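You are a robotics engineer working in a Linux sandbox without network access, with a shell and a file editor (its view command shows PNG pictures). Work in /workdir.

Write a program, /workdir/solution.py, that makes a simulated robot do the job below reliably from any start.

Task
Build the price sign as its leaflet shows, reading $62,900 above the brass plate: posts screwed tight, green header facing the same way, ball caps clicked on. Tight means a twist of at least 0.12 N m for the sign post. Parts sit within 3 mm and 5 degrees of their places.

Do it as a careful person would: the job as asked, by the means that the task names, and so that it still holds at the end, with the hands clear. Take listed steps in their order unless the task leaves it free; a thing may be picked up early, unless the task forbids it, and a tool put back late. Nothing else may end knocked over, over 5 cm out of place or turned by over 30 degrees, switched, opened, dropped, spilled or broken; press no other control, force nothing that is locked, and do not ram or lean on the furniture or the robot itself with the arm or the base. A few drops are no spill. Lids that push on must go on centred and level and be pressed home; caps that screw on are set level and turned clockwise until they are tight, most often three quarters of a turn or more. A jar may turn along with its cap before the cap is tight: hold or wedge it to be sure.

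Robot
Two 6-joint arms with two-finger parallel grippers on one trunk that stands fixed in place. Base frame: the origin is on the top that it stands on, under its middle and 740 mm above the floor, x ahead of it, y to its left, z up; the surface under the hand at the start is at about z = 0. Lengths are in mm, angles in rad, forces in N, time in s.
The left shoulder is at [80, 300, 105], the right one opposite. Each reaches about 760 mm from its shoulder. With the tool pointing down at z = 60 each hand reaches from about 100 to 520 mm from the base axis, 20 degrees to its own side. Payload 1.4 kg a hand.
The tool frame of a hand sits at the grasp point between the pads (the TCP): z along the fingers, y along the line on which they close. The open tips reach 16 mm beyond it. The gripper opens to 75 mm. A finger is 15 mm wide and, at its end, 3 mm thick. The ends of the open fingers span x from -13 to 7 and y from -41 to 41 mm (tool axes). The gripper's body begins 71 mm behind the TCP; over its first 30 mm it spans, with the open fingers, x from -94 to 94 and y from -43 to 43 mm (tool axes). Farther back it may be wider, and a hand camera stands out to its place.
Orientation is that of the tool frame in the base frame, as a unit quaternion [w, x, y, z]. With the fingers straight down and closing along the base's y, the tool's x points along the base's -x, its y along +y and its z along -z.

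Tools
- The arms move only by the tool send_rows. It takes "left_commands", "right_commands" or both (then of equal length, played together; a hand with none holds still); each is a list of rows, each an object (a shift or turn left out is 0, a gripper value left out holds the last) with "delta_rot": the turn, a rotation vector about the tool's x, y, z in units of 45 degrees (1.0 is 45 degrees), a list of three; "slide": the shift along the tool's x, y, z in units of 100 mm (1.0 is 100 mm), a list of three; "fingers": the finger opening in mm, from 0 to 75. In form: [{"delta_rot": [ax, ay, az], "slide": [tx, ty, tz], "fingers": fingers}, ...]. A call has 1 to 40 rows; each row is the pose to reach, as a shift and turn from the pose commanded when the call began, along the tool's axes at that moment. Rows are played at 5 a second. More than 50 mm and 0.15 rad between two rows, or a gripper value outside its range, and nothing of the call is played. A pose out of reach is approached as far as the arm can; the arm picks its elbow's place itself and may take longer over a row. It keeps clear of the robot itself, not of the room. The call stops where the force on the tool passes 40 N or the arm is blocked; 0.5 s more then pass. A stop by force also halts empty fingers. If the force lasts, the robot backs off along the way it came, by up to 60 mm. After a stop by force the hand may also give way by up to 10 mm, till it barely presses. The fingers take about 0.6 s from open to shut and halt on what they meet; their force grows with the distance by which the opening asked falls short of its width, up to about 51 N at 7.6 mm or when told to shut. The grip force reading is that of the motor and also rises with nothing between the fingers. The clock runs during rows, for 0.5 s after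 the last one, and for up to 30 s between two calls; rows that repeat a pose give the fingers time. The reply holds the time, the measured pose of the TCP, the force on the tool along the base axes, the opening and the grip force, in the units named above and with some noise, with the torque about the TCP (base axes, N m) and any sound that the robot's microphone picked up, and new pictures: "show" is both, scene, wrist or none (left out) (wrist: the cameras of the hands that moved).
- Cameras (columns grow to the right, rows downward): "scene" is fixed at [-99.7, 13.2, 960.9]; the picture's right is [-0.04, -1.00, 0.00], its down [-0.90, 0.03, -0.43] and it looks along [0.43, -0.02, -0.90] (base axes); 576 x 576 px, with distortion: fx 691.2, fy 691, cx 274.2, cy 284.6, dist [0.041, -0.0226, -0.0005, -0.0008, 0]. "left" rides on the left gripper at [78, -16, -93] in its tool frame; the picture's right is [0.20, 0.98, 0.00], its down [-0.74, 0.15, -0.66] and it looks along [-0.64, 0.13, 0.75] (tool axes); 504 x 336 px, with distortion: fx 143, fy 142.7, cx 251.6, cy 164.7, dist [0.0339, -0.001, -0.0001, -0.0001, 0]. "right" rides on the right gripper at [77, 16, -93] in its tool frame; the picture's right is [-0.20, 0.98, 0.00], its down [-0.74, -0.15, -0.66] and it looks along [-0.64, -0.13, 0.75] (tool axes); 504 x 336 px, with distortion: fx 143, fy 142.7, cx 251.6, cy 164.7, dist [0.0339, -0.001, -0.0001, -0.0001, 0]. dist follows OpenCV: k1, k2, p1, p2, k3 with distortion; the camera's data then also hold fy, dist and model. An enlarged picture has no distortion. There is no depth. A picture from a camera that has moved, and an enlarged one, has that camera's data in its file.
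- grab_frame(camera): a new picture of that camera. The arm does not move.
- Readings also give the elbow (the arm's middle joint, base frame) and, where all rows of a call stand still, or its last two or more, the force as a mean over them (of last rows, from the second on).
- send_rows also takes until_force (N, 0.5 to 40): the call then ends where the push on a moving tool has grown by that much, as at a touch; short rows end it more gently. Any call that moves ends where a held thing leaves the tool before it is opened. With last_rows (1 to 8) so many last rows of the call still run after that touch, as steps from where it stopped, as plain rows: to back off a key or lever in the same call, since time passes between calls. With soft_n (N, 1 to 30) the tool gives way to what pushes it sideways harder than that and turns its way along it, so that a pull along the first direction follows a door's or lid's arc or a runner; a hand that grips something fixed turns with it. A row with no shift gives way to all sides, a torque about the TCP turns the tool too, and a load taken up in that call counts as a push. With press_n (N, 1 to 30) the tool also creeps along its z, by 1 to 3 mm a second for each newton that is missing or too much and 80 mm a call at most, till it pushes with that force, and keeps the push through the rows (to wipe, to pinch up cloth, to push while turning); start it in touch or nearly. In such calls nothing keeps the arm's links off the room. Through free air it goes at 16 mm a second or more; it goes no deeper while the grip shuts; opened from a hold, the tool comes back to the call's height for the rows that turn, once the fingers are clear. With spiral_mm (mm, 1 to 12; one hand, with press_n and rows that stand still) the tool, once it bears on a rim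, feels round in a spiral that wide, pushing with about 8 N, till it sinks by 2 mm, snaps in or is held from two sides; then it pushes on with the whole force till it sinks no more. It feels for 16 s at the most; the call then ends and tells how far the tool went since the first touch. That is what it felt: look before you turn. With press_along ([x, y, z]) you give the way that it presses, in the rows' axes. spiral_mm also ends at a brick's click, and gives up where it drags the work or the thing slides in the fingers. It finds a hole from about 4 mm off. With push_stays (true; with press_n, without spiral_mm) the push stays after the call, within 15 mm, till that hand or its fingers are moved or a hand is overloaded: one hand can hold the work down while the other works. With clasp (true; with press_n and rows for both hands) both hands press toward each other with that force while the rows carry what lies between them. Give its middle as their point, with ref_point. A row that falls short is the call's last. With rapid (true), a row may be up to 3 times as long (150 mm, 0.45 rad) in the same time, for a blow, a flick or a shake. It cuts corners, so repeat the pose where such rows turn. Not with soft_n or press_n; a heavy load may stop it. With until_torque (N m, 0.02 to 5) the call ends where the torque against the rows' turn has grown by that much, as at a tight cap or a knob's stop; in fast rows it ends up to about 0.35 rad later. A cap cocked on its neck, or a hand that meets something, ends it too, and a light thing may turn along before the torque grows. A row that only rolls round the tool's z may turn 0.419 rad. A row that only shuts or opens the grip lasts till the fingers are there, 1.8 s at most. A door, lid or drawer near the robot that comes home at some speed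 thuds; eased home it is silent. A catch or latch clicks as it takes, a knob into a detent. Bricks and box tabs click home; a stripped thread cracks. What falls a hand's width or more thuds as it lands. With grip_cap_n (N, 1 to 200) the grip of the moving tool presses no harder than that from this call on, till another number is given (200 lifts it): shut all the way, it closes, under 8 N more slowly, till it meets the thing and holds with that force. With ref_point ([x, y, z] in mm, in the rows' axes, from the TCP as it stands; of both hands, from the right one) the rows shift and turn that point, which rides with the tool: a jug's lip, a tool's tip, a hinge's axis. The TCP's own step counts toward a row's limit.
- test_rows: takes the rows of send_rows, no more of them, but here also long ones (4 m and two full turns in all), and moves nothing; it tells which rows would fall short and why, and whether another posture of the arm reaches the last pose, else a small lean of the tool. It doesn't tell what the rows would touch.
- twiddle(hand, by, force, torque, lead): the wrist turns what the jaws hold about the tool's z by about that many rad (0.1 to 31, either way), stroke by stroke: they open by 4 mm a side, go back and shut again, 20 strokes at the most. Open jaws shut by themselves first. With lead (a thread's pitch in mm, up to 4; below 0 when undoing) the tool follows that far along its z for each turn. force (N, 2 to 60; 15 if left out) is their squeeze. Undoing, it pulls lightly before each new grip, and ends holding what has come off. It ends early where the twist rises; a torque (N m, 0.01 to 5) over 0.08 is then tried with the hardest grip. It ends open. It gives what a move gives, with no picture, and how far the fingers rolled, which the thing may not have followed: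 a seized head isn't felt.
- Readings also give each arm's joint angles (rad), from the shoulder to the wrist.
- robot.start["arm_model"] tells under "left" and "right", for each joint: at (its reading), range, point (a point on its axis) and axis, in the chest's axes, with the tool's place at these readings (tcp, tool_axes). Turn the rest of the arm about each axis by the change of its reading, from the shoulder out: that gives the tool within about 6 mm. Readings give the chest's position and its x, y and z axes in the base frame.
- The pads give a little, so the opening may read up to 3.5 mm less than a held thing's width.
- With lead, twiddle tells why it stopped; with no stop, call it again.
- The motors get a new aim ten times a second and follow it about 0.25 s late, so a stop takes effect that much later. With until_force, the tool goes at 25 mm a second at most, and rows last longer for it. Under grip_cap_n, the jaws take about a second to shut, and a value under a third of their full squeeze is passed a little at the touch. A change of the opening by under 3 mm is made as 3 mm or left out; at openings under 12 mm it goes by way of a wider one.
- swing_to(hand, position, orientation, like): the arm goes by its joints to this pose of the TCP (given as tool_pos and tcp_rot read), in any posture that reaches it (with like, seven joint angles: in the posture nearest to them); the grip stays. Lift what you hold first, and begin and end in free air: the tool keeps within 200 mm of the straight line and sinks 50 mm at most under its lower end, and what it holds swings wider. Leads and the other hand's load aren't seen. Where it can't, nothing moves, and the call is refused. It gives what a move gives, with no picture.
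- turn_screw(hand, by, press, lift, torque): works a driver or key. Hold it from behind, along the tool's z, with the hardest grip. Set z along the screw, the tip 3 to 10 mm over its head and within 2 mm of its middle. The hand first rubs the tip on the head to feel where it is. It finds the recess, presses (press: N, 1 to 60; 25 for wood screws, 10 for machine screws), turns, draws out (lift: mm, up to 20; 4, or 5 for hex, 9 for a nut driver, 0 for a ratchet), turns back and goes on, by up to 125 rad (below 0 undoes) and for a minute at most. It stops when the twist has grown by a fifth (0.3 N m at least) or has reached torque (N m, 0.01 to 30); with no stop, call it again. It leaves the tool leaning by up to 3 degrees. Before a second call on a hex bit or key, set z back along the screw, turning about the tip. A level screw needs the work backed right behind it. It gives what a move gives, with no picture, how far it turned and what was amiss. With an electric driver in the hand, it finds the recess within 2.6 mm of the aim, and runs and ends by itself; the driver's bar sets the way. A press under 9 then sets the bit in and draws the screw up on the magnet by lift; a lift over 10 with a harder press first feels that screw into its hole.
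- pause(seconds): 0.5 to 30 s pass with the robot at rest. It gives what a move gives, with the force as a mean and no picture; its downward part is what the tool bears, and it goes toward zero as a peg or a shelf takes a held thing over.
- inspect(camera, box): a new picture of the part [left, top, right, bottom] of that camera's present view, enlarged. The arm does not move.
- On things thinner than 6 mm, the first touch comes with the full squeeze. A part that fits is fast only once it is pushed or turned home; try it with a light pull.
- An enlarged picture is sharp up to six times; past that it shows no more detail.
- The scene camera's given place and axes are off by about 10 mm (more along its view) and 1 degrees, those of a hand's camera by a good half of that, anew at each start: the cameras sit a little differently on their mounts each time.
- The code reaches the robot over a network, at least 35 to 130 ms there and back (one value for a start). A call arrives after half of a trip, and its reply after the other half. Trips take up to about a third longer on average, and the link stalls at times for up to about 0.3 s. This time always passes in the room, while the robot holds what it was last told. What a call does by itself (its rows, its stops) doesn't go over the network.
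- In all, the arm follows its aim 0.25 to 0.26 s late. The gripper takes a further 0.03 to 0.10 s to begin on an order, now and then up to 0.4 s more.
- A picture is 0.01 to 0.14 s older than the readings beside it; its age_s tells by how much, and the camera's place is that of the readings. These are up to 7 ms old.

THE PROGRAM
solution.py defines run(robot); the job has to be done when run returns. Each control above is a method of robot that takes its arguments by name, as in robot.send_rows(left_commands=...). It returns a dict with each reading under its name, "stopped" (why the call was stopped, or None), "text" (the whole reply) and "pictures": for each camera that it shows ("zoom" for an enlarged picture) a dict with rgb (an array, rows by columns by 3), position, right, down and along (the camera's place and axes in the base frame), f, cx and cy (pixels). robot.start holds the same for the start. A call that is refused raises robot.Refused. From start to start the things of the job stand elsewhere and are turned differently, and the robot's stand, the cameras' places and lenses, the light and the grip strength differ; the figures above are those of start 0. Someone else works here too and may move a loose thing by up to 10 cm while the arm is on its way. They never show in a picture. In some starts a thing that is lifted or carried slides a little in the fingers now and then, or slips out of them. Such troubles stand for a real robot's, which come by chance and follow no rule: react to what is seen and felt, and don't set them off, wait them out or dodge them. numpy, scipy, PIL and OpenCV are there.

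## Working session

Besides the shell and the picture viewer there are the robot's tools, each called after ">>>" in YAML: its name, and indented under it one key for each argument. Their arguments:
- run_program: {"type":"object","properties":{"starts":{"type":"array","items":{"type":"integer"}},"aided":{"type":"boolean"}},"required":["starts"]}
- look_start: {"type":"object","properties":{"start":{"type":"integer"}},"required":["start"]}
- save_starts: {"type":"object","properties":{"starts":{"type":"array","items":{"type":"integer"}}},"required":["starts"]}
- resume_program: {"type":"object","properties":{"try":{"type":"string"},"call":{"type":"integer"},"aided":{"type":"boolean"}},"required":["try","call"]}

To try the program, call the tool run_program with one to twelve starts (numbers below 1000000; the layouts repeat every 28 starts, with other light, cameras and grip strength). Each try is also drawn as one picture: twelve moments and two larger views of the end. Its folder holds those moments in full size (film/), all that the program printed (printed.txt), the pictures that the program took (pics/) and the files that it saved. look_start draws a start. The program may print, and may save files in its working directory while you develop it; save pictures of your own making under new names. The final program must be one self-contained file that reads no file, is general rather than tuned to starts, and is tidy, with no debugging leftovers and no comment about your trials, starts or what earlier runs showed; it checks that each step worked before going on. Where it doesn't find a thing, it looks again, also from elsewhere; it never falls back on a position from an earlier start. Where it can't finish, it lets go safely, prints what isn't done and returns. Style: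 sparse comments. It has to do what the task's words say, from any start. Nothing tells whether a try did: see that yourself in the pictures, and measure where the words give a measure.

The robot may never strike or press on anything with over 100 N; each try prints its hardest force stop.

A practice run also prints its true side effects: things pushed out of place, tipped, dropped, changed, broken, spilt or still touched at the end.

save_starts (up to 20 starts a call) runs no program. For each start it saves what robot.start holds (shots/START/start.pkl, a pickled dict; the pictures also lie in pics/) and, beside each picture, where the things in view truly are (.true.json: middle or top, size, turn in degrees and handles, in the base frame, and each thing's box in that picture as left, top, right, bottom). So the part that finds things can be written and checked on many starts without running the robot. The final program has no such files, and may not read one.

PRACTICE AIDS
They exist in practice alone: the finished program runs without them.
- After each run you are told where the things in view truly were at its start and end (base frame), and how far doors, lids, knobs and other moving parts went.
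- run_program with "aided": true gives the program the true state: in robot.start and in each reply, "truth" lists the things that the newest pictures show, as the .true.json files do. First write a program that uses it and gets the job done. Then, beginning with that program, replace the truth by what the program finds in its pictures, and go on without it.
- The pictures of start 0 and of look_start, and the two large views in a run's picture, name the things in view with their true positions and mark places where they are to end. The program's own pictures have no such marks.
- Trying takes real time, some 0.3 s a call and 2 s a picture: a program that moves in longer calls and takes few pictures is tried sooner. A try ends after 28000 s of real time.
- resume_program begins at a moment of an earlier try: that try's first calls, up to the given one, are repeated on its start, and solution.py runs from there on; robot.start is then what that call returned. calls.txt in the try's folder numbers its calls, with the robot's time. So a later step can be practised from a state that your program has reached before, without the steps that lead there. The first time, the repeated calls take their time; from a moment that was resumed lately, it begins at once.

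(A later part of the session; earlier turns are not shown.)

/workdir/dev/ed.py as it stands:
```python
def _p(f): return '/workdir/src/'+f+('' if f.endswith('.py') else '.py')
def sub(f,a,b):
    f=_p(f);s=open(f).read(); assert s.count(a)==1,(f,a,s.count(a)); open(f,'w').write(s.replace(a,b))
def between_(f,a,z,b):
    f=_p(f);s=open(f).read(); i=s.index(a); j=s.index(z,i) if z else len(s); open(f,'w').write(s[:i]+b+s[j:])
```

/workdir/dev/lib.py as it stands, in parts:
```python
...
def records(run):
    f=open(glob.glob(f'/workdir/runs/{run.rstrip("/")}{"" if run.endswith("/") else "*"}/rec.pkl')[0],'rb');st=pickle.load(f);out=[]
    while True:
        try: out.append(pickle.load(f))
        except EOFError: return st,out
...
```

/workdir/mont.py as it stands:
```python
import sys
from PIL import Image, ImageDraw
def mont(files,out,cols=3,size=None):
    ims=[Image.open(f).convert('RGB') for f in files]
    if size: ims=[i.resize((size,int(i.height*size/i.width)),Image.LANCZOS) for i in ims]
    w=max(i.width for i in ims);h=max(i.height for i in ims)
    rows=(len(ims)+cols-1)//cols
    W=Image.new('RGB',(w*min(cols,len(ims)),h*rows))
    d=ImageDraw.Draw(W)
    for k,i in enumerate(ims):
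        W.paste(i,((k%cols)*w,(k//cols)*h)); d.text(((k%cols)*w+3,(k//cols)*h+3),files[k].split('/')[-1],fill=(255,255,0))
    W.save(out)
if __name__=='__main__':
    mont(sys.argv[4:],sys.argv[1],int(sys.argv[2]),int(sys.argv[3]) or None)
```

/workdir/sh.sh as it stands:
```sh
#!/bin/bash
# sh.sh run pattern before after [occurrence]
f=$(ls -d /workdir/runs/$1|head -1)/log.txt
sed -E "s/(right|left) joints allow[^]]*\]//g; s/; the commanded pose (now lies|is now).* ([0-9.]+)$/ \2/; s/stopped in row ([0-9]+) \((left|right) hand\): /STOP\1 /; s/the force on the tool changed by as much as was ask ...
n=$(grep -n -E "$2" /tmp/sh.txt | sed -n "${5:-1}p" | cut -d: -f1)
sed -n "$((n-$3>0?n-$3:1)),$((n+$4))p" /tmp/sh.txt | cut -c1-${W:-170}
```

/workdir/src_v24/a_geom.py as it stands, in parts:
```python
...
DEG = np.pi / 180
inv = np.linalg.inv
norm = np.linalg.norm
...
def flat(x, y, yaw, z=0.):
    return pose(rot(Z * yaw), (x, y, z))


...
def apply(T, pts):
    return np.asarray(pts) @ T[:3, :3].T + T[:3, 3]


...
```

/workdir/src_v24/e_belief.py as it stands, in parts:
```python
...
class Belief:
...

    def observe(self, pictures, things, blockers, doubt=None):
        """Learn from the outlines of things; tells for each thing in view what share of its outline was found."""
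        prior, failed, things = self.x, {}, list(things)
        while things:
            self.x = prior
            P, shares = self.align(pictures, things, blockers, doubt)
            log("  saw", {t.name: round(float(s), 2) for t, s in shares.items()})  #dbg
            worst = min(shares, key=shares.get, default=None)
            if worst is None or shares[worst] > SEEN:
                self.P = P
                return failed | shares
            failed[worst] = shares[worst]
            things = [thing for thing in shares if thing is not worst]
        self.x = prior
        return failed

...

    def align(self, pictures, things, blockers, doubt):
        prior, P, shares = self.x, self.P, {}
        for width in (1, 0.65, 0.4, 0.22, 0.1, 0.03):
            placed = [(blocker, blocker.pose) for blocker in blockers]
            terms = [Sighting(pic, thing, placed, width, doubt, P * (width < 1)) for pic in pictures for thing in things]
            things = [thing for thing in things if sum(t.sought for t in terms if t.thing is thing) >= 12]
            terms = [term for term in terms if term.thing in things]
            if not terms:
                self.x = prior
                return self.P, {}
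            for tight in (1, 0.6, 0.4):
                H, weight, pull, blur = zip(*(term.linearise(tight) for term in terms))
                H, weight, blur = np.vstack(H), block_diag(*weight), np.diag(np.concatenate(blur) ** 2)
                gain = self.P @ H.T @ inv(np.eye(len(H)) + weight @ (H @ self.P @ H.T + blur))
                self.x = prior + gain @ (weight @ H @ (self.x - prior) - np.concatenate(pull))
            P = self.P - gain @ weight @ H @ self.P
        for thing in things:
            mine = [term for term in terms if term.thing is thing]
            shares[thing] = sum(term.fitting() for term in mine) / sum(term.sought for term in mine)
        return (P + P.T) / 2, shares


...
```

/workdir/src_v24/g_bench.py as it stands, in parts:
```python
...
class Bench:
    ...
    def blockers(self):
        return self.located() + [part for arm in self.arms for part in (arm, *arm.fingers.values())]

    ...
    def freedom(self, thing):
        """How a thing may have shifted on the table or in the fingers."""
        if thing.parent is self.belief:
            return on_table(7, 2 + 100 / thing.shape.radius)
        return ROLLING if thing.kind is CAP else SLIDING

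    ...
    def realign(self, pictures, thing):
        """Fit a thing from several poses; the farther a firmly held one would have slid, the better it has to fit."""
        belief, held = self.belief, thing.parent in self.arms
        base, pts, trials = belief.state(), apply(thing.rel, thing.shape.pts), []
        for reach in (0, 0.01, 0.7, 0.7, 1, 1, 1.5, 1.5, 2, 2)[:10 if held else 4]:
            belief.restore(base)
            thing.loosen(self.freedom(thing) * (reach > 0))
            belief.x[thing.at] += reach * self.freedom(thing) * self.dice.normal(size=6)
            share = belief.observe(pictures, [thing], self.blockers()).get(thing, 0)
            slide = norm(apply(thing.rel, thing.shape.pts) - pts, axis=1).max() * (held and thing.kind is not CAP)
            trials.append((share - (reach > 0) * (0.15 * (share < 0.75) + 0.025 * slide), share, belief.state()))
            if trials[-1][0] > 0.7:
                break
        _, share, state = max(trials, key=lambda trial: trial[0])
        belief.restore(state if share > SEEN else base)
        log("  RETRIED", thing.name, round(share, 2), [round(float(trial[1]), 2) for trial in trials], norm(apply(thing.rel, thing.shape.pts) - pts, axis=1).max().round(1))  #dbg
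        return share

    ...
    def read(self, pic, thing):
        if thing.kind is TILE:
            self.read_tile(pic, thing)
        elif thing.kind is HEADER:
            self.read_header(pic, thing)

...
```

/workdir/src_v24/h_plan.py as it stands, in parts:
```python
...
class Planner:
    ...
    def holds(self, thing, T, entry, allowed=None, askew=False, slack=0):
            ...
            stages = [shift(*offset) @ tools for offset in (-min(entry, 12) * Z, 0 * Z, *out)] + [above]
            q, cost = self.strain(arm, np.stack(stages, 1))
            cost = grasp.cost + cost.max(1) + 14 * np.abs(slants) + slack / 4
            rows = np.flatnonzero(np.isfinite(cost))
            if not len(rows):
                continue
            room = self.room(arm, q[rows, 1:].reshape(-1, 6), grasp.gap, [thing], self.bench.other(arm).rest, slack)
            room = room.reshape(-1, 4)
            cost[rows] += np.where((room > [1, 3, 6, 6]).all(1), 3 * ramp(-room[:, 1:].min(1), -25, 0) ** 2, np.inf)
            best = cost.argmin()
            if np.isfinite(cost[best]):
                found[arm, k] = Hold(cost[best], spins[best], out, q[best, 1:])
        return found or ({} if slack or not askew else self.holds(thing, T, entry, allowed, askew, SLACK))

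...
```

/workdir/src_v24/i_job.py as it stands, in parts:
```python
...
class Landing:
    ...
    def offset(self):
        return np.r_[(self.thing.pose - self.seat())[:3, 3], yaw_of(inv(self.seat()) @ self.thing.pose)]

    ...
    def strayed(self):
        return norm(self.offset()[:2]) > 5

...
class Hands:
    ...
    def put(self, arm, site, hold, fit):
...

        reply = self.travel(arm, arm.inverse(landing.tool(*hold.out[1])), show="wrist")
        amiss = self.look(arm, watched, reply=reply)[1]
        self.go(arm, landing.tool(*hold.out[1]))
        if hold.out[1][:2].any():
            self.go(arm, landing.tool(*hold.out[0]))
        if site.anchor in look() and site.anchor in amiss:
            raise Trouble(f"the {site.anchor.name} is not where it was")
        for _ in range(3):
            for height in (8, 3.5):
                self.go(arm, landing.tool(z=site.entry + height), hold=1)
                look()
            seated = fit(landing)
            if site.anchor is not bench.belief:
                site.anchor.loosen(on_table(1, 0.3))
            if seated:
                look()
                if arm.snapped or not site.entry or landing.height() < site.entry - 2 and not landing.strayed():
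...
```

```bash
cd /workdir && cat > /tmp/e.py <<'E'
exec(open('/workdir/dev/ed.py').read())
sub('h_plan',"(room > [1, 3, 6, 6]).all(1)","(room > [1 - 5 * held, 3, 6, 6]).all(1)")
E
python3 /tmp/e.py; grep -nE "PICK header|PUT header|TROUBLE|RETRIED|  left \[" runs/024_start112/log.txt | awk -F: '$1>1600 && $1<2500' | awk 'NR<9 || /PICK|PUT|TROUBLE|RETRIED/ || NR>62' | cut -c1-110; sed -n '1660,1760p' runs/024_start112/log.txt | grep -E "snap|saw|PUT|PICK" | tr '\n' ' ' | cut -c1-1500; cat > /tmp/t.py <<'E'
exec(open('/workdir/dev/lib.py').read())
st,R=records('024_start112/')
for i,(n,k,r) in enumerate(R):
    if isinstance(r,dict) and r.get('truth') and 690<r.get('clock',0)<1020:
        T={t['name']:t for t in r['truth']};h=T.get('sign header');p=T.get('sign plinth')
        if h and p and h['centre'][2]>100:
            Q=flat(*p['centre'][:2],p['yaw']*DEG);print(i,r['clock'],apply(inv(Q),h['centre']).round(1),h['yaw']-p['yaw'],h['tilt'],p['centre'],p['yaw'],[ (apply(inv(Q),t['centre']).round(1),t['tilt']) for t in r['truth'] if 'post' in t['name']])
E
python3 /tmp/t.py
```

```text
1679:PICK header heading right 10 [454.7 -19.    0. ]
1709:PUT header right [169.8 -67.1  95.8]
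1732:  RETRIED header 0.55 [0.55, 0.79, 0.59, 0.64, 0.67, 0.68, 0.81, 0.61, 0.74, 0.46] 0.5
1751:  RETRIED header 0.54 [0.54, 0.78, 0.7, 0.77, 0.61, 0.8, 0.58, 0.66, 0.54, 0.69] 0.4
1770:  RETRIED header 0.76 [0.52, 0.73, 0.75, 0.75, 0.72, 0.56, 0.78, 0.76, 0.36, 0.54] 7.8
1774:  left [ 0.15  5.72  2.76 -0.22] [-5.1 -1.4  2.3]
1777:  left [-0.48  6.26  2.52 -0.1 ] [-5.7 -0.9  2.5]
1780:  left [0.13 5.4  2.07 0.08] [-4.8 -1.3  2.1]
2166:TROUBLE the header would not go into its place
2235:PUT header right [240.  30.   0.]
2292:PICK header heading left 3 [240.1  29.8   0. ]
2326:PUT header left [168.5 -63.3  95.8]
2355:  left [ 0.41 -0.42  0.65  0.13] [-0.5  0.3  0.2]
2357:  left [ 0.41 -0.42  0.65  0.13] [-0.5  0.3  0.2]
2430:  left [-0.53 -1.18 10.58  0.09] [-0.2 -1.   0.8]
2439:  left [-0.19 -3.15 11.16 -0.11] [-0.7 -1.6  2.6]
2450:  left [ 0.06 -2.47 12.18 -0.08] [-0.7 -1.   2.1]
2461:  left [ 1.1   1.66 12.82  0.31] [ 0.3  1.7 -0.9]
2472:  left [ 0.84 -0.15 13.19  0.21] [-0.2  0.7  0.5]
2486:  left [-0.88  0.14 13.94 -0.31] [ 0.2 -0.7 -0.5]
  saw {'post': 0.72, 'plinth': 0.87, 'rack': 0.75}   snap 172 right PICK header heading right 10 [454.7 -19.    0. ]   saw {'header': 0.96, 'plinth': 0.38, 'rack': 0.63, 'post': 0.79, 'cap': 0.77}   saw {'header': 0.96, 'rack': 0.66, 'post': 0.62, 'cap': 0.77}   snap 173 right   saw {'header': 0.91, 'rack': 0.56}   snap 174 right   saw {'header': 0.81, 'rack': 0.6}   snap 175 right PUT header right [169.8 -67.1  95.8]   saw {'header': 0.67, 'plinth': 1.0, 'rack': 0.96, 'cap': 0.65}   snap 176 right   saw {'header': 0.55, 'plinth': 1.0, 'rack': 0.97}   snap 177 right   saw {'plinth': 1.0, 'rack': 0.97}   snap 178 right   saw {'header': 0.55}   saw {'header': 0.79}   saw {'header': 0.59}   saw {'header': 0.64}   saw {'header': 0.67}   saw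 {'header': 0.68}   saw {'header': 0.81}   saw {'header': 0.61}   saw {'header': 0.74}   saw {'header': 0.46}   snap 179 right   saw {'header': 0.54, 'plinth': 1.0, 'rack': 0.97}   snap 180 right   saw {'plinth': 1.0, 'rack': 0.97}   snap 181 right   saw {'header': 0.54}   saw {'header': 0.78}   saw {'header': 0.7}   saw {'header': 0.77}   saw {'header': 0.61}   saw {'header': 0.8}   saw {'header': 0.58}   saw {'header': 0.66}   saw {'header': 0.54}   saw {'header': 0.69}   snap 182 right   saw {'header': 0.52, 'plinth': 1.0, 'rack': 0.96}   snap 183 right   saw {'plinth': 1.0, 'rack': 0.96}   snap 184 right   saw {'header': 0.52} 
608 738.5 [  4.7  -2.  165. ] 0.0 1 [177.0, -65.0, 19.0] -78.0 [(array([-162.6,   -0.2,   73. ]), 0), (array([161.6,   0.4,  73. ]), 0)]
609 739.5 [  1.2   0.8 168. ] 0.0 0 [177.0, -65.0, 19.0] -78.0 [(array([-162.6,   -0.2,   73. ]), 0), (array([161.6,   0.4,  73. ]), 0)]
611 741.7 [  0.8  -1.2 160. ] 0.0 0 [177.0, -65.0, 19.0] -78.0 [(array([-162.6,   -0.2,   73. ]), 0), (array([161.6,   0.4,  73. ]), 0)]
613 743.7 [  0.   0. 156.] 0.0 0 [177.0, -65.0, 19.0] -78.0 [(array([-162.6,   -0.2,   73. ]), 0), (array([161.6,   0.4,  73. ]), 0)]
615 747.7 [  0.   0. 137.] 0.0 0 [177.0, -65.0, 19.0] -78.0 [(array([-162.6,   -0.2,   73. ]), 0), (array([161.6,   0.4,  73. ]), 0)]
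616 749.1 [  0.2   1.  136. ] 0.0 0 [177.0, -65.0, 19.0] -78.0 [(array([-162.6,   -0.2,   73. ]), 0), (array([161.6,   0.4,  73. ]), 0)]
618 751.2 [  1.2   0.8 166. ] 0.0 0 [177.0, -65.0, 19.0] -78.0 [(array([-162.6,   -0.2,   73. ]), 0), (array([161.6,   0.4,  73. ]), 0)]
620 752.5 [  5.1  -0.1 165. ] 0.0 0 [177.0, -65.0, 19.0] -78.0 [(array([-162.6,   -0.2,   73. ]), 0), (array([161.6,   0.4,  73. ]), 0)]
622 753.8 [  7.1  -0.5 161. ] 0.0 1 [177.0, -65.0, 19.0] -78.0 [(array([-162.6,   -0.2,   73. ]), 0), (array([161.6,   0.4,  73. ]), 0)]
624 755.3 [  5.1  -0.1 159. ] 0.0 0 [177.0, -65.0, 19.0] -78.0 [(array([-162.6,   -0.2,   73. ]), 0), (array([161.6,   0.4,  73. ]), 0)]
625 757.3 [  5.1  -0.1 159. ] 0.0 0 [177.0, -65.0, 19.0] -78.0 [(array([-162.6,   -0.2,   73. ]), 0), (array([161.6,   0.4,  73. ]), 0)]
626 758.5 [  5.1  -0.1 159. ] 0.0 0 [177.0, -65.0, 19.0] -78.0 [(array([-162.6,   -0.2,   73. ]), 0), (array([161.6,   0.4,  73. ]), 0)]
627 759.3 [  4.1   0.1 159. ] 0.0 0 [177.0, -65.0, 19.0] -78.0 [(array([-162.6,   -0.2,   73. ]), 0), (array([161.6,   0.4,  73. ]), 0)]
628 761.4 [  5.1  -0.1 159. ] 0.0 0 [177.0, -65.0, 19.0] -78.0 [(array([-162.6,   -0.2,   73. ]), 0), (array([161.6,   0.4,  73. ]), 0)]
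629 762.6 [  5.1  -0.1 159. ] 0.0 0 [177.0, -65.0, 19.0] -78.0 [(array([-162.6,   -0.2,   73. ]), 0), (array([161.6,   0.4,  73. ]), 0)]
630 763.4 [  4.1   0.1 159. ] 0.0 0 [177.0, -65.0, 19.0] -78.0 [(array([-162.6,   -0.2,   73. ]), 0), (array([161.6,   0.4,  73. ]), 0)]
631 765.4 [  5.1  -0.1 159. ] 0.0 0 [177.0, -65.0, 19.0] -78.0 [(array([-162.6,   -0.2,   73. ]), 0), (array([161.6,   0.4,  73. ]), 0)]
632 766.6 [  5.1  -0.1 159. ] 0.0 0 [177.0, -65.0, 19.0] -78.0 [(array([-162.6,   -0.2,   73. ]), 0), (array([161.6,   0.4,  73. ]), 0)]
633 767.4 [  4.1   0.1 159. ] 0.0 0 [177.0, -65.0, 19.0] -78.0 [(array([-162.6,   -0.2,   73. ]), 0), (array([161.6,   0.4,  73. ]), 0)]
634 769.4 [  3.9  -0.8 159. ] 0.0 1 [177.0, -65.0, 19.0] -78.0 [(array([-162.6,   -0.2,   73. ]), 0), (array([161.6,   0.4,  73. ]), 0)]
635 770.4 [  3.9  -0.8 159. ] 0.0 0 [177.0, -65.0, 19.0] -78.0 [(array([-162.6,   -0.2,   73. ]), 0), (array([161.6,   0.4,  73. ]), 0)]
636 771.2 [  2.9  -0.6 159. ] 0.0 1 [177.0, -65.0, 19.0] -78.0 [(array([-162.6,   -0.2,   73. ]), 0), (array([161.6,   0.4,  73. ]), 0)]
637 773.3 [  5.7  -2.2 159. ] 0.0 1 [177.0, -65.0, 19.0] -78.0 [(array([-162.6,   -0.2,   73. ]), 0), (array([161.6,   0.4,  73. ]), 0)]
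638 774.5 [  5.7  -2.2 159. ] 0.0 0 [177.0, -65.0, 19.0] -78.0 [(array([-162.6,   -0.2,   73. ]), 0), (array([161.6,   0.4,  73. ]), 0)]
639 775.3 [  5.7  -2.2 159. ] 0.0 0 [177.0, -65.0, 19.0] -78.0 [(array([-162.6,   -0.2,   73. ]), 0), (array([161.6,   0.4,  73. ]), 0)]
640 777.3 [  5.7  -2.2 159. ] 0.0 1 [177.0, -65.0, 19.0] -78.0 [(array([-162.6,   -0.2,   73. ]), 0), (array([161.6,   0.4,  73. ]), 0)]
641 778.5 [  5.7  -2.2 159. ] 0.0 0 [177.0, -65.0, 19.0] -78.0 [(array([-162.6,   -0.2,   73. ]), 0), (array([161.6,   0.4,  73. ]), 0)]
642 779.3 [  5.7  -2.2 159. ] 0.0 1 [177.0, -65.0, 19.0] -78.0 [(array([-162.6,   -0.2,   73. ]), 0), (array([161.6,   0.4,  73. ]), 0)]
643 781.3 [  4.9  -1.  159. ] 0.0 1 [177.0, -65.0, 19.0] -78.0 [(array([-162.6,   -0.2,   73. ]), 0), (array([161.6,   0.4,  73. ]), 0)]
644 782.5 [  4.9  -1.  159. ] 0.0 0 [177.0, -65.0, 19.0] -78.0 [(array([-162.6,   -0.2,   73. ]), 0), (array([161.6,   0.4,  73. ]), 0)]
645 783.3 [  4.9  -1.  159. ] 0.0 1 [177.0, -65.0, 19.0] -78.0 [(array([-162.6,   -0.2,   73. ]), 0), (array([161.6,   0.4,  73. ]), 0)]
646 785.4 [  6.1  -0.3 159. ] 0.0 1 [177.0, -65.0, 19.0] -78.0 [(array([-162.6,   -0.2,   73. ]), 0), (array([161.6,   0.4,  73. ]), 0)]
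647 786.6 [  6.1  -0.3 159. ] 0.0 1 [177.0, -65.0, 19.0] -78.0 [(array([-162.6,   -0.2,   73. ]), 0), (array([161.6,   0.4,  73. ]), 0)]
648 787.4 [  6.1  -0.3 159. ] 0.0 1 [177.0, -65.0, 19.0] -78.0 [(array([-162.6,   -0.2,   73. ]), 0), (array([161.6,   0.4,  73. ]), 0)]
649 789.4 [  5.5   1.9 159. ] 0.0 0 [177.0, -65.0, 19.0] -78.0 [(array([-162.6,   -0.2,   73. ]), 0), (array([161.6,   0.4,  73. ]), 0)]
650 790.6 [  5.5   1.9 159. ] 0.0 0 [177.0, -65.0, 19.0] -78.0 [(array([-162.6,   -0.2,   73. ]), 0), (array([161.6,   0.4,  73. ]), 0)]
651 791.4 [  5.7   2.9 160. ] 0.0 0 [177.0, -65.0, 19.0] -78.0 [(array([-162.6,   -0.2,   73. ]), 0), (array([161.6,   0.4,  73. ]), 0)]
652 793.4 [  6.5   1.7 159. ] 0.0 0 [177.0, -65.0, 19.0] -78.0 [(array([-162.6,   -0.2,   73. ]), 0), (array([161.6,   0.4,  73. ]), 0)]
653 794.6 [  6.5   1.7 159. ] 0.0 0 [177.0, -65.0, 19.0] -78.0 [(array([-162.6,   -0.2,   73. ]), 0), (array([161.6,   0.4,  73. ]), 0)]
654 795.4 [  5.5   1.9 160. ] 0.0 0 [177.0, -65.0, 19.0] -78.0 [(array([-162.6,   -0.2,   73. ]), 0), (array([161.6,   0.4,  73. ]), 0)]
655 797.4 [  4.7  -2.  159. ] 0.0 0 [177.0, -65.0, 19.0] -78.0 [(array([-162.6,   -0.2,   73. ]), 0), (array([161.6,   0.4,  73. ]), 0)]
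656 798.7 [  4.7  -2.  159. ] 0.0 0 [177.0, -65.0, 19.0] -78.0 [(array([-162.6,   -0.2,   73. ]), 0), (array([161.6,   0.4,  73. ]), 0)]
657 799.5 [  4.7  -2.  159. ] 0.0 0 [177.0, -65.0, 19.0] -78.0 [(array([-162.6,   -0.2,   73. ]), 0), (array([161.6,   0.4,  73. ]), 0)]
658 801.5 [  5.1  -0.1 159. ] 0.0 0 [177.0, -65.0, 19.0] -78.0 [(array([-162.6,   -0.2,   73. ]), 0), (array([161.6,   0.4,  73. ]), 0)]
659 802.7 [  4.1   0.1 159. ] 0.0 1 [177.0, -65.0, 19.0] -78.0 [(array([-162.6,   -0.2,   73. ]), 0), (array([161.6,   0.4,  73. ]), 0)]
660 803.5 [  4.1   0.1 160. ] 0.0 1 [177.0, -65.0, 19.0] -78.0 [(array([-162.6,   -0.2,   73. ]), 0), (array([161.6,   0.4,  73. ]), 0)]
661 805.5 [  7.8  -1.7 159. ] 0.0 0 [177.0, -65.0, 19.0] -78.0 [(array([-162.6,   -0.2,   73. ]), 0), (array([161.6,   0.4,  73. ]), 0)]
662 806.7 [  6.8  -1.5 159. ] 0.0 0 [177.0, -65.0, 19.0] -78.0 [(array([-162.6,   -0.2,   73. ]), 0), (array([161.6,   0.4,  73. ]), 0)]
663 807.5 [  7.1  -0.5 159. ] 0.0 0 [177.0, -65.0, 19.0] -78.0 [(array([-162.6,   -0.2,   73. ]), 0), (array([161.6,   0.4,  73. ]), 0)]
664 809.5 [  4.9  -1.  159. ] 0.0 0 [177.0, -65.0, 19.0] -78.0 [(array([-162.6,   -0.2,   73. ]), 0), (array([161.6,   0.4,  73. ]), 0)]
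665 810.7 [  4.9  -1.  159. ] 0.0 0 [177.0, -65.0, 19.0] -78.0 [(array([-162.6,   -0.2,   73. ]), 0), (array([161.6,   0.4,  73. ]), 0)]
666 811.5 [  4.9  -1.  159. ] 0.0 0 [177.0, -65.0, 19.0] -78.0 [(array([-162.6,   -0.2,   73. ]), 0), (array([161.6,   0.4,  73. ]), 0)]
667 813.6 [  4.1   0.1 159. ] 0.0 1 [177.0, -65.0, 19.0] -78.0 [(array([-162.6,   -0.2,   73. ]), 0), (array([161.6,   0.4,  73. ]), 0)]
668 814.8 [  3.9  -0.8 159. ] 0.0 0 [177.0, -65.0, 19.0] -78.0 [(array([-162.6,   -0.2,   73. ]), 0), (array([161.6,   0.4,  73. ]), 0)]
669 815.6 [  4.1   0.1 159. ] 0.0 1 [177.0, -65.0, 19.0] -78.0 [(array([-162.6,   -0.2,   73. ]), 0), (array([161.6,   0.4,  73. ]), 0)]
670 817.6 [  7.1  -0.5 159. ] 0.0 0 [177.0, -65.0, 19.0] -78.0 [(array([-162.6,   -0.2,   73. ]), 0), (array([161.6,   0.4,  73. ]), 0)]
671 818.8 [  7.1  -0.5 159. ] 0.0 0 [177.0, -65.0, 19.0] -78.0 [(array([-162.6,   -0.2,   73. ]), 0), (array([161.6,   0.4,  73. ]), 0)]
672 819.8 [  6.1  -0.3 160. ] 0.0 0 [177.0, -65.0, 19.0] -78.0 [(array([-162.6,   -0.2,   73. ]), 0), (array([161.6,   0.4,  73. ]), 0)]
673 821.8 [  5.3   0.9 159. ] 0.0 0 [177.0, -65.0, 19.0] -78.0 [(array([-162.6,   -0.2,   73. ]), 0), (array([161.6,   0.4,  73. ]), 0)]
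674 823.0 [  5.3   0.9 159. ] 0.0 0 [177.0, -65.0, 19.0] -78.0 [(array([-162.6,   -0.2,   73. ]), 0), (array([161.6,   0.4,  73. ]), 0)]
675 823.9 [  4.5   2.1 159. ] 0.0 0 [177.0, -65.0, 19.0] -78.0 [(array([-162.6,   -0.2,   73. ]), 0), (array([161.6,   0.4,  73. ]), 0)]
676 826.0 [  6.6  -2.4 159. ] 0.0 0 [177.0, -65.0, 19.0] -78.0 [(array([-162.6,   -0.2,   73. ]), 0), (array([161.6,   0.4,  73. ]), 0)]
677 827.2 [  6.6  -2.4 159. ] 0.0 0 [177.0, -65.0, 19.0] -78.0 [(array([-162.6,   -0.2,   73. ]), 0), (array([161.6,   0.4,  73. ]), 0)]
678 828.2 [  6.6  -2.4 159. ] 0.0 0 [177.0, -65.0, 19.0] -78.0 [(array([-162.6,   -0.2,   73. ]), 0), (array([161.6,   0.4,  73. ]), 0)]
679 829.0 [  4.9  -1.  159. ] 0.0 0 [177.0, -65.0, 19.0] -78.0 [(array([-162.6,   -0.2,   73. ]), 0), (array([161.6,   0.4,  73. ]), 0)]
680 831.0 [  5.7  -2.2 159. ] 0.0 0 [177.0, -65.0, 19.0] -78.0 [(array([-162.6,   -0.2,   73. ]), 0), (array([161.6,   0.4,  73. ]), 0)]
681 832.2 [  5.7  -2.2 159. ] 0.0 0 [177.0, -65.0, 19.0] -78.0 [(array([-162.6,   -0.2,   73. ]), 0), (array([161.6,   0.4,  73. ]), 0)]
682 833.0 [  4.7  -2.  160. ] 0.0 0 [177.0, -65.0, 19.0] -78.0 [(array([-162.6,   -0.2,   73. ]), 0), (array([161.6,   0.4,  73. ]), 0)]
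683 835.0 [  2.9  -0.6 159. ] 0.0 0 [177.0, -65.0, 19.0] -78.0 [(array([-162.6,   -0.2,   73. ]), 0), (array([161.6,   0.4,  73. ]), 0)]
684 836.2 [  2.9  -0.6 159. ] 0.0 0 [177.0, -65.0, 19.0] -78.0 [(array([-162.6,   -0.2,   73. ]), 0), (array([161.6,   0.4,  73. ]), 0)]
685 837.0 [  2.9  -0.6 159. ] 0.0 0 [177.0, -65.0, 19.0] -78.0 [(array([-162.6,   -0.2,   73. ]), 0), (array([161.6,   0.4,  73. ]), 0)]
686 838.1 [  4.9  -1.  167. ] 0.0 1 [177.0, -65.0, 19.0] -78.0 [(array([-162.6,   -0.2,   73. ]), 0), (array([161.6,   0.4,  73. ]), 0)]
688 839.4 [  7.8  -1.7 165. ] -1.0 1 [177.0, -65.0, 19.0] -78.0 [(array([-162.6,   -0.2,   73. ]), 0), (array([161.6,   0.4,  73. ]), 0)]
690 840.7 [  7.1  -0.5 161. ] -1.0 1 [177.0, -65.0, 19.0] -78.0 [(array([-162.6,   -0.2,   73. ]), 0), (array([161.6,   0.4,  73. ]), 0)]
692 842.3 [  4.1   0.1 159. ] 0.0 0 [177.0, -65.0, 19.0] -78.0 [(array([-162.6,   -0.2,   73. ]), 0), (array([161.6,   0.4,  73. ]), 0)]
693 844.3 [  4.9  -1.  159. ] 0.0 0 [177.0, -65.0, 19.0] -78.0 [(array([-162.6,   -0.2,   73. ]), 0), (array([161.6,   0.4,  73. ]), 0)]
694 845.5 [  4.9  -1.  159. ] 0.0 0 [177.0, -65.0, 19.0] -78.0 [(array([-162.6,   -0.2,   73. ]), 0), (array([161.6,   0.4,  73. ]), 0)]
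695 846.3 [  4.9  -1.  159. ] 0.0 0 [177.0, -65.0, 19.0] -78.0 [(array([-162.6,   -0.2,   73. ]), 0), (array([161.6,   0.4,  73. ]), 0)]
696 848.3 [  4.1   0.1 159. ] 0.0 0 [177.0, -65.0, 19.0] -78.0 [(array([-162.6,   -0.2,   73. ]), 0), (array([161.6,   0.4,  73. ]), 0)]
697 849.5 [  4.1   0.1 159. ] 0.0 0 [177.0, -65.0, 19.0] -78.0 [(array([-162.6,   -0.2,   73. ]), 0), (array([161.6,   0.4,  73. ]), 0)]
698 850.3 [  4.1   0.1 159. ] 0.0 0 [177.0, -65.0, 19.0] -78.0 [(array([-162.6,   -0.2,   73. ]), 0), (array([161.6,   0.4,  73. ]), 0)]
699 852.3 [  5.9  -1.2 159. ] 0.0 0 [177.0, -65.0, 19.0] -78.0 [(array([-162.6,   -0.2,   73. ]), 0), (array([161.6,   0.4,  73. ]), 0)]
700 853.6 [  5.9  -1.2 159. ] 0.0 0 [177.0, -65.0, 19.0] -78.0 [(array([-162.6,   -0.2,   73. ]), 0), (array([161.6,   0.4,  73. ]), 0)]
701 854.4 [  5.9  -1.2 159. ] 0.0 0 [177.0, -65.0, 19.0] -78.0 [(array([-162.6,   -0.2,   73. ]), 0), (array([161.6,   0.4,  73. ]), 0)]
702 856.4 [  3.9  -0.8 159. ] 0.0 0 [177.0, -65.0, 19.0] -78.0 [(array([-162.6,   -0.2,   73. ]), 0), (array([161.6,   0.4,  73. ]), 0)]
703 857.6 [  3.9  -0.8 159. ] 0.0 0 [177.0, -65.0, 19.0] -78.0 [(array([-162.6,   -0.2,   73. ]), 0), (array([161.6,   0.4,  73. ]), 0)]
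704 858.4 [  3.9  -0.8 159. ] 0.0 0 [177.0, -65.0, 19.0] -78.0 [(array([-162.6,   -0.2,   73. ]), 0), (array([161.6,   0.4,  73. ]), 0)]
705 860.4 [  4.9  -1.  159. ] 0.0 0 [177.0, -65.0, 19.0] -78.0 [(array([-162.6,   -0.2,   73. ]), 0), (array([161.6,   0.4,  73. ]), 0)]
706 861.6 [  4.9  -1.  159. ] 0.0 0 [177.0, -65.0, 19.0] -78.0 [(array([-162.6,   -0.2,   73. ]), 0), (array([161.6,   0.4,  73. ]), 0)]
707 862.4 [  4.1   0.1 160. ] 0.0 0 [177.0, -65.0, 19.0] -78.0 [(array([-162.6,   -0.2,   73. ]), 0), (array([161.6,   0.4,  73. ]), 0)]
708 864.4 [  5.1  -0.1 159. ] 0.0 0 [177.0, -65.0, 19.0] -78.0 [(array([-162.6,   -0.2,   73. ]), 0), (array([161.6,   0.4,  73. ]), 0)]
709 865.6 [  5.1  -0.1 159. ] 0.0 0 [177.0, -65.0, 19.0] -78.0 [(array([-162.6,   -0.2,   73. ]), 0), (array([161.6,   0.4,  73. ]), 0)]
710 866.7 [  5.1  -0.1 159. ] 0.0 0 [177.0, -65.0, 19.0] -78.0 [(array([-162.6,   -0.2,   73. ]), 0), (array([161.6,   0.4,  73. ]), 0)]
711 867.5 [  5.1  -0.1 159. ] 0.0 0 [177.0, -65.0, 19.0] -78.0 [(array([-162.6,   -0.2,   73. ]), 0), (array([161.6,   0.4,  73. ]), 0)]
712 869.5 [  5.9  -1.2 160. ] 0.0 0 [177.0, -65.0, 19.0] -78.0 [(array([-162.6,   -0.2,   73. ]), 0), (array([161.6,   0.4,  73. ]), 0)]
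713 870.7 [  5.9  -1.2 159. ] 0.0 0 [177.0, -65.0, 19.0] -78.0 [(array([-162.6,   -0.2,   73. ]), 0), (array([161.6,   0.4,  73. ]), 0)]
714 871.7 [  5.9  -1.2 159. ] 0.0 0 [177.0, -65.0, 19.0] -78.0 [(array([-162.6,   -0.2,   73. ]), 0), (array([161.6,   0.4,  73. ]), 0)]
715 872.6 [  5.9  -1.2 160. ] 0.0 1 [177.0, -65.0, 19.0] -78.0 [(array([-162.6,   -0.2,   73. ]), 0), (array([161.6,   0.4,  73. ]), 0)]
716 874.6 [  5.1  -0.1 159. ] 0.0 1 [177.0, -65.0, 19.0] -78.0 [(array([-162.6,   -0.2,   73. ]), 0), (array([161.6,   0.4,  73. ]), 0)]
717 875.8 [  5.1  -0.1 159. ] 0.0 0 [177.0, -65.0, 19.0] -78.0 [(array([-162.6,   -0.2,   73. ]), 0), (array([161.6,   0.4,  73. ]), 0)]
718 876.6 [  4.1   0.1 160. ] 0.0 0 [177.0, -65.0, 19.0] -78.0 [(array([-162.6,   -0.2,   73. ]), 0), (array([161.6,   0.4,  73. ]), 0)]
719 878.6 [ 10.   -1.1 159. ] 0.0 0 [177.0, -65.0, 19.0] -78.0 [(array([-162.6,   -0.2,   73. ]), 0), (array([161.6,   0.4,  73. ]), 0)]
720 879.9 [ 10.   -1.1 159. ] 0.0 0 [177.0, -65.0, 19.0] -78.0 [(array([-162.6,   -0.2,   73. ]), 0), (array([161.6,   0.4,  73. ]), 0)]
721 880.9 [  8.   -0.7 159. ] 0.0 0 [177.0, -65.0, 19.0] -78.0 [(array([-162.6,   -0.2,   73. ]), 0), (array([161.6,   0.4,  73. ]), 0)]
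722 882.9 [  8.2   0.3 159. ] 0.0 0 [177.0, -65.0, 19.0] -78.0 [(array([-162.6,   -0.2,   73. ]), 0), (array([161.6,   0.4,  73. ]), 0)]
723 884.1 [  8.2   0.3 159. ] 0.0 0 [177.0, -65.0, 19.0] -78.0 [(array([-162.6,   -0.2,   73. ]), 0), (array([161.6,   0.4,  73. ]), 0)]
724 884.9 [  8.2   0.3 160. ] 0.0 0 [177.0, -65.0, 19.0] -78.0 [(array([-162.6,   -0.2,   73. ]), 0), (array([161.6,   0.4,  73. ]), 0)]
725 886.9 [  5.9  -1.2 159. ] 0.0 0 [177.0, -65.0, 19.0] -78.0 [(array([-162.6,   -0.2,   73. ]), 0), (array([161.6,   0.4,  73. ]), 0)]
726 888.1 [  5.9  -1.2 159. ] 0.0 0 [177.0, -65.0, 19.0] -78.0 [(array([-162.6,   -0.2,   73. ]), 0), (array([161.6,   0.4,  73. ]), 0)]
727 889.1 [  5.9  -1.2 159. ] 0.0 0 [177.0, -65.0, 19.0] -78.0 [(array([-162.6,   -0.2,   73. ]), 0), (array([161.6,   0.4,  73. ]), 0)]
728 889.9 [  5.9  -1.2 159. ] 0.0 0 [177.0, -65.0, 19.0] -78.0 [(array([-162.6,   -0.2,   73. ]), 0), (array([161.6,   0.4,  73. ]), 0)]
729 892.0 [  8.   -0.7 159. ] 0.0 0 [177.0, -65.0, 19.0] -78.0 [(array([-162.6,   -0.2,   73. ]), 0), (array([161.6,   0.4,  73. ]), 0)]
730 893.1 [  8.   -0.7 159. ] 0.0 0 [177.0, -65.0, 19.0] -78.0 [(array([-162.6,   -0.2,   73. ]), 0), (array([161.6,   0.4,  73. ]), 0)]
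731 894.0 [  8.   -0.7 159. ] 0.0 0 [177.0, -65.0, 19.0] -78.0 [(array([-162.6,   -0.2,   73. ]), 0), (array([161.6,   0.4,  73. ]), 0)]
732 896.0 [  6.5   1.7 159. ] 0.0 0 [177.0, -65.0, 19.0] -78.0 [(array([-162.6,   -0.2,   73. ]), 0), (array([161.6,   0.4,  73. ]), 0)]
733 897.2 [  6.5   1.7 159. ] 0.0 0 [177.0, -65.0, 19.0] -78.0 [(array([-162.6,   -0.2,   73. ]), 0), (array([161.6,   0.4,  73. ]), 0)]
734 898.0 [  6.5   1.7 160. ] 0.0 0 [177.0, -65.0, 19.0] -78.0 [(array([-162.6,   -0.2,   73. ]), 0), (array([161.6,   0.4,  73. ]), 0)]
735 900.0 [  4.3   1.1 159. ] 0.0 0 [177.0, -65.0, 19.0] -78.0 [(array([-162.6,   -0.2,   73. ]), 0), (array([161.6,   0.4,  73. ]), 0)]
736 901.2 [  5.3   0.9 159. ] 0.0 0 [177.0, -65.0, 19.0] -78.0 [(array([-162.6,   -0.2,   73. ]), 0), (array([161.6,   0.4,  73. ]), 0)]
737 902.2 [  5.3   0.9 159. ] 0.0 0 [177.0, -65.0, 19.0] -78.0 [(array([-162.6,   -0.2,   73. ]), 0), (array([161.6,   0.4,  73. ]), 0)]
738 903.0 [  4.3   1.1 160. ] 0.0 0 [177.0, -65.0, 19.0] -78.0 [(array([-162.6,   -0.2,   73. ]), 0), (array([161.6,   0.4,  73. ]), 0)]
739 905.0 [  5.7  -2.2 160. ] 0.0 0 [177.0, -65.0, 19.0] -78.0 [(array([-162.6,   -0.2,   73. ]), 0), (array([161.6,   0.4,  73. ]), 0)]
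740 906.2 [  5.7  -2.2 159. ] 0.0 0 [177.0, -65.0, 19.0] -78.0 [(array([-162.6,   -0.2,   73. ]), 0), (array([161.6,   0.4,  73. ]), 0)]
741 907.2 [  5.7  -2.2 159. ] 0.0 0 [177.0, -65.0, 19.0] -78.0 [(array([-162.6,   -0.2,   73. ]), 0), (array([161.6,   0.4,  73. ]), 0)]
742 908.0 [  5.9  -1.2 160. ] 0.0 0 [177.0, -65.0, 19.0] -78.0 [(array([-162.6,   -0.2,   73. ]), 0), (array([161.6,   0.4,  73. ]), 0)]
743 910.1 [  6.5   1.7 159. ] 0.0 0 [177.0, -65.0, 19.0] -78.0 [(array([-162.6,   -0.2,   73. ]), 0), (array([161.6,   0.4,  73. ]), 0)]
744 911.3 [  6.5   1.7 159. ] 0.0 0 [177.0, -65.0, 19.0] -78.0 [(array([-162.6,   -0.2,   73. ]), 0), (array([161.6,   0.4,  73. ]), 0)]
745 912.1 [  6.5   1.7 159. ] 0.0 0 [177.0, -65.0, 19.0] -78.0 [(array([-162.6,   -0.2,   73. ]), 0), (array([161.6,   0.4,  73. ]), 0)]
746 914.1 [  5.7  -2.2 159. ] 0.0 0 [177.0, -65.0, 19.0] -78.0 [(array([-162.6,   -0.2,   73. ]), 0), (array([161.6,   0.4,  73. ]), 0)]
747 915.3 [  5.7  -2.2 159. ] 0.0 0 [177.0, -65.0, 19.0] -78.0 [(array([-162.6,   -0.2,   73. ]), 0), (array([161.6,   0.4,  73. ]), 0)]
748 916.1 [  5.7  -2.2 159. ] 0.0 0 [177.0, -65.0, 19.0] -78.0 [(array([-162.6,   -0.2,   73. ]), 0), (array([161.6,   0.4,  73. ]), 0)]
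749 918.1 [  3.9  -0.8 159. ] -1.0 0 [177.0, -65.0, 19.0] -78.0 [(array([-162.6,   -0.2,   73. ]), 0), (array([161.6,   0.4,  73. ]), 0)]
750 919.4 [  3.9  -0.8 159. ] 0.0 0 [177.0, -65.0, 19.0] -78.0 [(array([-162.6,   -0.2,   73. ]), 0), (array([161.6,   0.4,  73. ]), 0)]
751 920.2 [  3.1   0.4 160. ] -1.0 0 [177.0, -65.0, 19.0] -78.0 [(array([-162.6,   -0.2,   73. ]), 0), (array([161.6,   0.4,  73. ]), 0)]
752 922.2 [  4.7  -2.  159. ] 0.0 0 [177.0, -65.0, 19.0] -78.0 [(array([-162.6,   -0.2,   73. ]), 0), (array([161.6,   0.4,  73. ]), 0)]
753 923.4 [  4.7  -2.  159. ] 0.0 0 [177.0, -65.0, 19.0] -78.0 [(array([-162.6,   -0.2,   73. ]), 0), (array([161.6,   0.4,  73. ]), 0)]
754 924.2 [  5.7  -2.2 160. ] 0.0 0 [177.0, -65.0, 19.0] -78.0 [(array([-162.6,   -0.2,   73. ]), 0), (array([161.6,   0.4,  73. ]), 0)]
755 926.2 [  3.7  -1.8 160. ] 0.0 0 [177.0, -65.0, 19.0] -78.0 [(array([-162.6,   -0.2,   73. ]), 0), (array([161.6,   0.4,  73. ]), 0)]
756 927.4 [  3.7  -1.8 159. ] 0.0 0 [177.0, -65.0, 19.0] -78.0 [(array([-162.6,   -0.2,   73. ]), 0), (array([161.6,   0.4,  73. ]), 0)]
757 928.4 [  3.7  -1.8 159. ] 0.0 0 [177.0, -65.0, 19.0] -78.0 [(array([-162.6,   -0.2,   73. ]), 0), (array([161.6,   0.4,  73. ]), 0)]
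758 929.2 [  2.7  -1.6 159. ] 0.0 0 [177.0, -65.0, 19.0] -78.0 [(array([-162.6,   -0.2,   73. ]), 0), (array([161.6,   0.4,  73. ]), 0)]
759 930.2 [  2.7  -1.6 168. ] 0.0 0 [177.0, -65.0, 19.0] -78.0 [(array([-162.6,   -0.2,   73. ]), 0), (array([161.6,   0.4,  73. ]), 0)]
761 934.9 [313.3 117.4 296. ] -91.0 18 [177.0, -65.0, 19.0] -78.0 [(array([-162.6,   -0.2,   73. ]), 0), (array([161.6,   0.4,  73. ]), 0)]
762 938.9 [ 551.3 -114.1  232. ] 187.0 15 [177.0, -65.0, 19.0] -78.0 [(array([-162.6,   -0.2,   73. ]), 0), (array([161.6,   0.4,  73. ]), 0)]
769 943.6 [ 551.3 -114.1  232. ] 187.0 15 [177.0, -65.0, 19.0] -78.0 [(array([-162.6,   -0.2,   73. ]), 0), (array([161.6,   0.4,  73. ]), 0)]
770 947.0 [ 551.3 -114.1  232. ] 187.0 15 [177.0, -65.0, 19.0] -78.0 [(array([-162.6,   -0.2,   73. ]), 0), (array([161.6,   0.4,  73. ]), 0)]
772 950.5 [ 551.3 -114.1  232. ] 187.0 15 [177.0, -65.0, 19.0] -78.0 [(array([-162.6,   -0.2,   73. ]), 0), (array([161.6,   0.4,  73. ]), 0)]
774 952.7 [ 551.3 -114.1  232. ] 187.0 15 [177.0, -65.0, 19.0] -78.0 [(array([-162.6,   -0.2,   73. ]), 0), (array([161.6,   0.4,  73. ]), 0)]
775 956.8 [ 551.3 -114.1  232. ] 187.0 15 [177.0, -65.0, 19.0] -78.0 [(array([-162.6,   -0.2,   73. ]), 0), (array([161.6,   0.4,  73. ]), 0)]
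776 960.4 [ 551.3 -114.1  232. ] 187.0 15 [177.0, -65.0, 19.0] -78.0 [(array([-162.6,   -0.2,   73. ]), 0), (array([161.6,   0.4,  73. ]), 0)]
778 964.2 [327.5 146.1 310. ] 223.0 23 [177.0, -65.0, 19.0] -78.0 [(array([-162.6,   -0.2,   73. ]), 0), (array([161.6,   0.4,  73. ]), 0)]
779 967.6 [ 15.1 100.  213. ] 258.0 19 [177.0, -65.0, 19.0] -78.0 [(array([-162.6,   -0.2,   73. ]), 0), (array([161.6,   0.4,  73. ]), 0)]
781 969.7 [ 37.7  71.7 219. ] -90.0 17 [177.0, -65.0, 19.0] -78.0 [(array([-162.6,   -0.2,   73. ]), 0), (array([161.6,   0.4,  73. ]), 0)]
783 971.5 [ 28.6  96.2 203. ] -91.0 17 [177.0, -65.0, 19.0] -78.0 [(array([-162.6,   -0.2,   73. ]), 0), (array([161.6,   0.4,  73. ]), 0)]
824 1016.7 [ -0.8  -3.9 175. ] 1.0 0 [177.0, -65.0, 19.0] -78.0 [(array([-162.6,   -0.2,   73. ]), 0), (array([161.6,   0.4,  73. ]), 0)]
825 1017.8 [  1.5  -2.4 178. ] 1.0 0 [177.0, -65.0, 19.0] -78.0 [(array([-162.6,   -0.2,   73. ]), 0), (array([161.6,   0.4,  73. ]), 0)]
827 1019.1 [  0.8  -1.2 167. ] 1.0 0 [177.0, -65.0, 19.0] -78.0 [(array([-162.6,   -0.2,   73. ]), 0), (array([161.6,   0.4,  73. ]), 0)]
```

```bash
cd /workdir && python3 mont.py v/a.png 2 504 runs/024_start112/s17{6,7}.jpg runs/024_start112/s18{3,5}.jpg
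```

```text
(no output)
```

View /workdir/v/a.png

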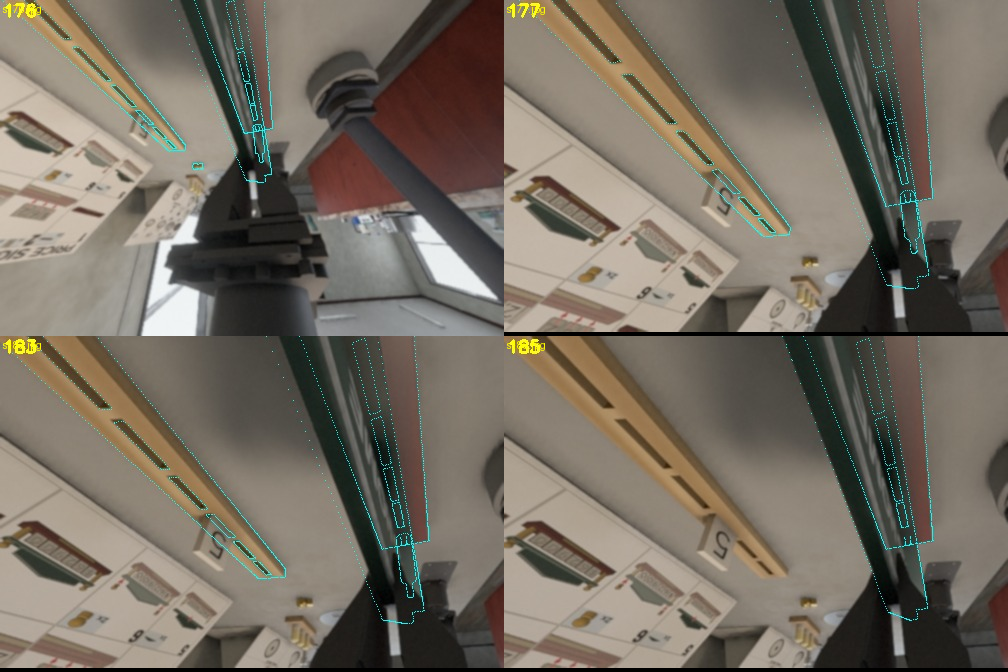

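```bash
cd /workdir && cat > /tmp/e.py <<'E'
exec(open('/workdir/dev/ed.py').read())
sub('e_belief','''    def observe(self, pictures, things, blockers, doubt=None):
        """Learn from the outlines of things; tells for each thing in view what share of its outline was found."""''','''    def observe(self, pictures, things, blockers, doubt=None, nudge=0):
        """Learn from the outlines of things; tells for each thing in view what share of its outline was found.

        The search begins a nudge away from the errors believed so far.
        """''')
sub('e_belief',"self.align(pictures, things, blockers, doubt)","self.align(pictures, things, blockers, doubt, nudge)")
sub('e_belief','''    def align(self, pictures, things, blockers, doubt):
        prior, P, shares = self.x, self.P, {}
''','''    def align(self, pictures, things, blockers, doubt, nudge):
        prior, P, shares = self.x, self.P, {}
        self.x = prior + nudge
''')
sub('g_bench','''            belief.x[thing.at] += reach * self.freedom(thing) * self.dice.normal(size=6)
            share = belief.observe(pictures, [thing], self.blockers()).get(thing, 0)
''','''            nudge = np.zeros(len(belief.x))
            nudge[thing.at] = reach * self.freedom(thing) * self.dice.normal(size=6)
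            share = belief.observe(pictures, [thing], self.blockers(), nudge=nudge).get(thing, 0)
''')
sub('i_job',"        return norm(self.offset()[:2]) > 5","        return norm(self.offset()[:2]) > (5 if self.thing.kind.round else 12)")
sub('i_job',"        for _ in range(3):\n            for height in (8, 3.5):","        for _ in range(2):\n            for height in (8, 3.5):")
E
python3 /tmp/e.py; SKIP="snap| err|saw|glyph" W=120 ./sh.sh 024_start136 "PUT tile left" 0 22 1; cat > dev/tt.py <<'E'
# tt.py run name t0 t1: truth of a thing over time, changes only
exec(open('/workdir/dev/lib.py').read())
st,R=records(sys.argv[1]+'/');last=None
for i,(n,k,r) in enumerate(R):
    if isinstance(r,dict) and r.get('truth') and float(sys.argv[3])<=r.get('clock',0)<=float(sys.argv[4]):
        s=[(t['centre'],t['yaw'],t['tilt']) for t in r['truth'] if sys.argv[2] in t['name']]
        if s and s!=last: print(i,r['clock'],s);last=s
E
python3 dev/tt.py 024_start136 dollar 255 300 | head -20
```

```text
PUT tile left [210. 180. 0.]
 left 17r at [242.9 143.3 192.9] F [ 1.9 0.4 -0.1] gap 8.6 352.0
 left 17 rows {show: wrist} at [216.5 182.7 75.8] F [-0.3 0.8 1. ] gap 8.6 355.9
 left 1r at [217.8 184.4 72.5] F [-2. -0.1 0.4] gap 8.6 357.0
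 RETRIED tile 0.99 [0.48, 0.69, 0.49, 0.99] 4.2
 left 2r at [216.7 185.4 62.7] F [ 0.3 -1.2 0.5] gap 8.6 358.3
 left 2r at [216. 183.8 59.5] F [-0.4 -0.5 1.6] gap 8.6 359.5
 left 3 rows {until_force: 6} at [214.1 182.5 59.3] F [4.4 0.1 4.1] gap 8.6 360.8
 left [-5.63 -2.61 3.03 0.73] [4.1 0.6 4.7]
 left 3 rows {until_force: 8} at [207.7 179.6 59.1] F [3.7 1.7 5.3] gap 8.6 361.9
 left [-11.91 -5.73 2.81 1.21] [8.6 1.2 9.9]
 rel [15.63 -0.47 3.4 -0.01 -0.07 0.03]
 left [-13.77 -7.4 3.4 1.47] [10.2 0.8 11.8]
 left 3r at [211.8 181.1 50.8] F [1.4 0.1 0.3] gap 30.4 363.6
 left 4r at [214.4 182. 89.4] F [ 2.5 0.1 -0.3] gap 30.4 365.0
 RETRIED tile 0.1 [0.1, 0.16, 0.24, 0.16] 0.0
PICK tile $ left 8 [210. 180. 0.]
 left 14r at [179.9 179.9 147.5] F [ 0.2 0.7 -0.5] gap 30.4 369.4
 left 13 rows {show: wrist} at [208.7 181.8 94.5] F [ 1.1 -2. 1.7] gap 30.4 372.5
 RETRIED tile 0.11 [0.11, 0.15, 0.14, 0.15] 0.0
 left 1r at [209.8 180. 93.6] F [ 0.9 -0.8 1.7] gap 30.4 374.1
 RETRIED tile 0.01 [0.01, 0.04, 0.04, 0.03] 0.0
TROUBLE the tile is not where it was
150 260.7 [([190.0, -128.0, 47.0], -122.0, 90)]
```

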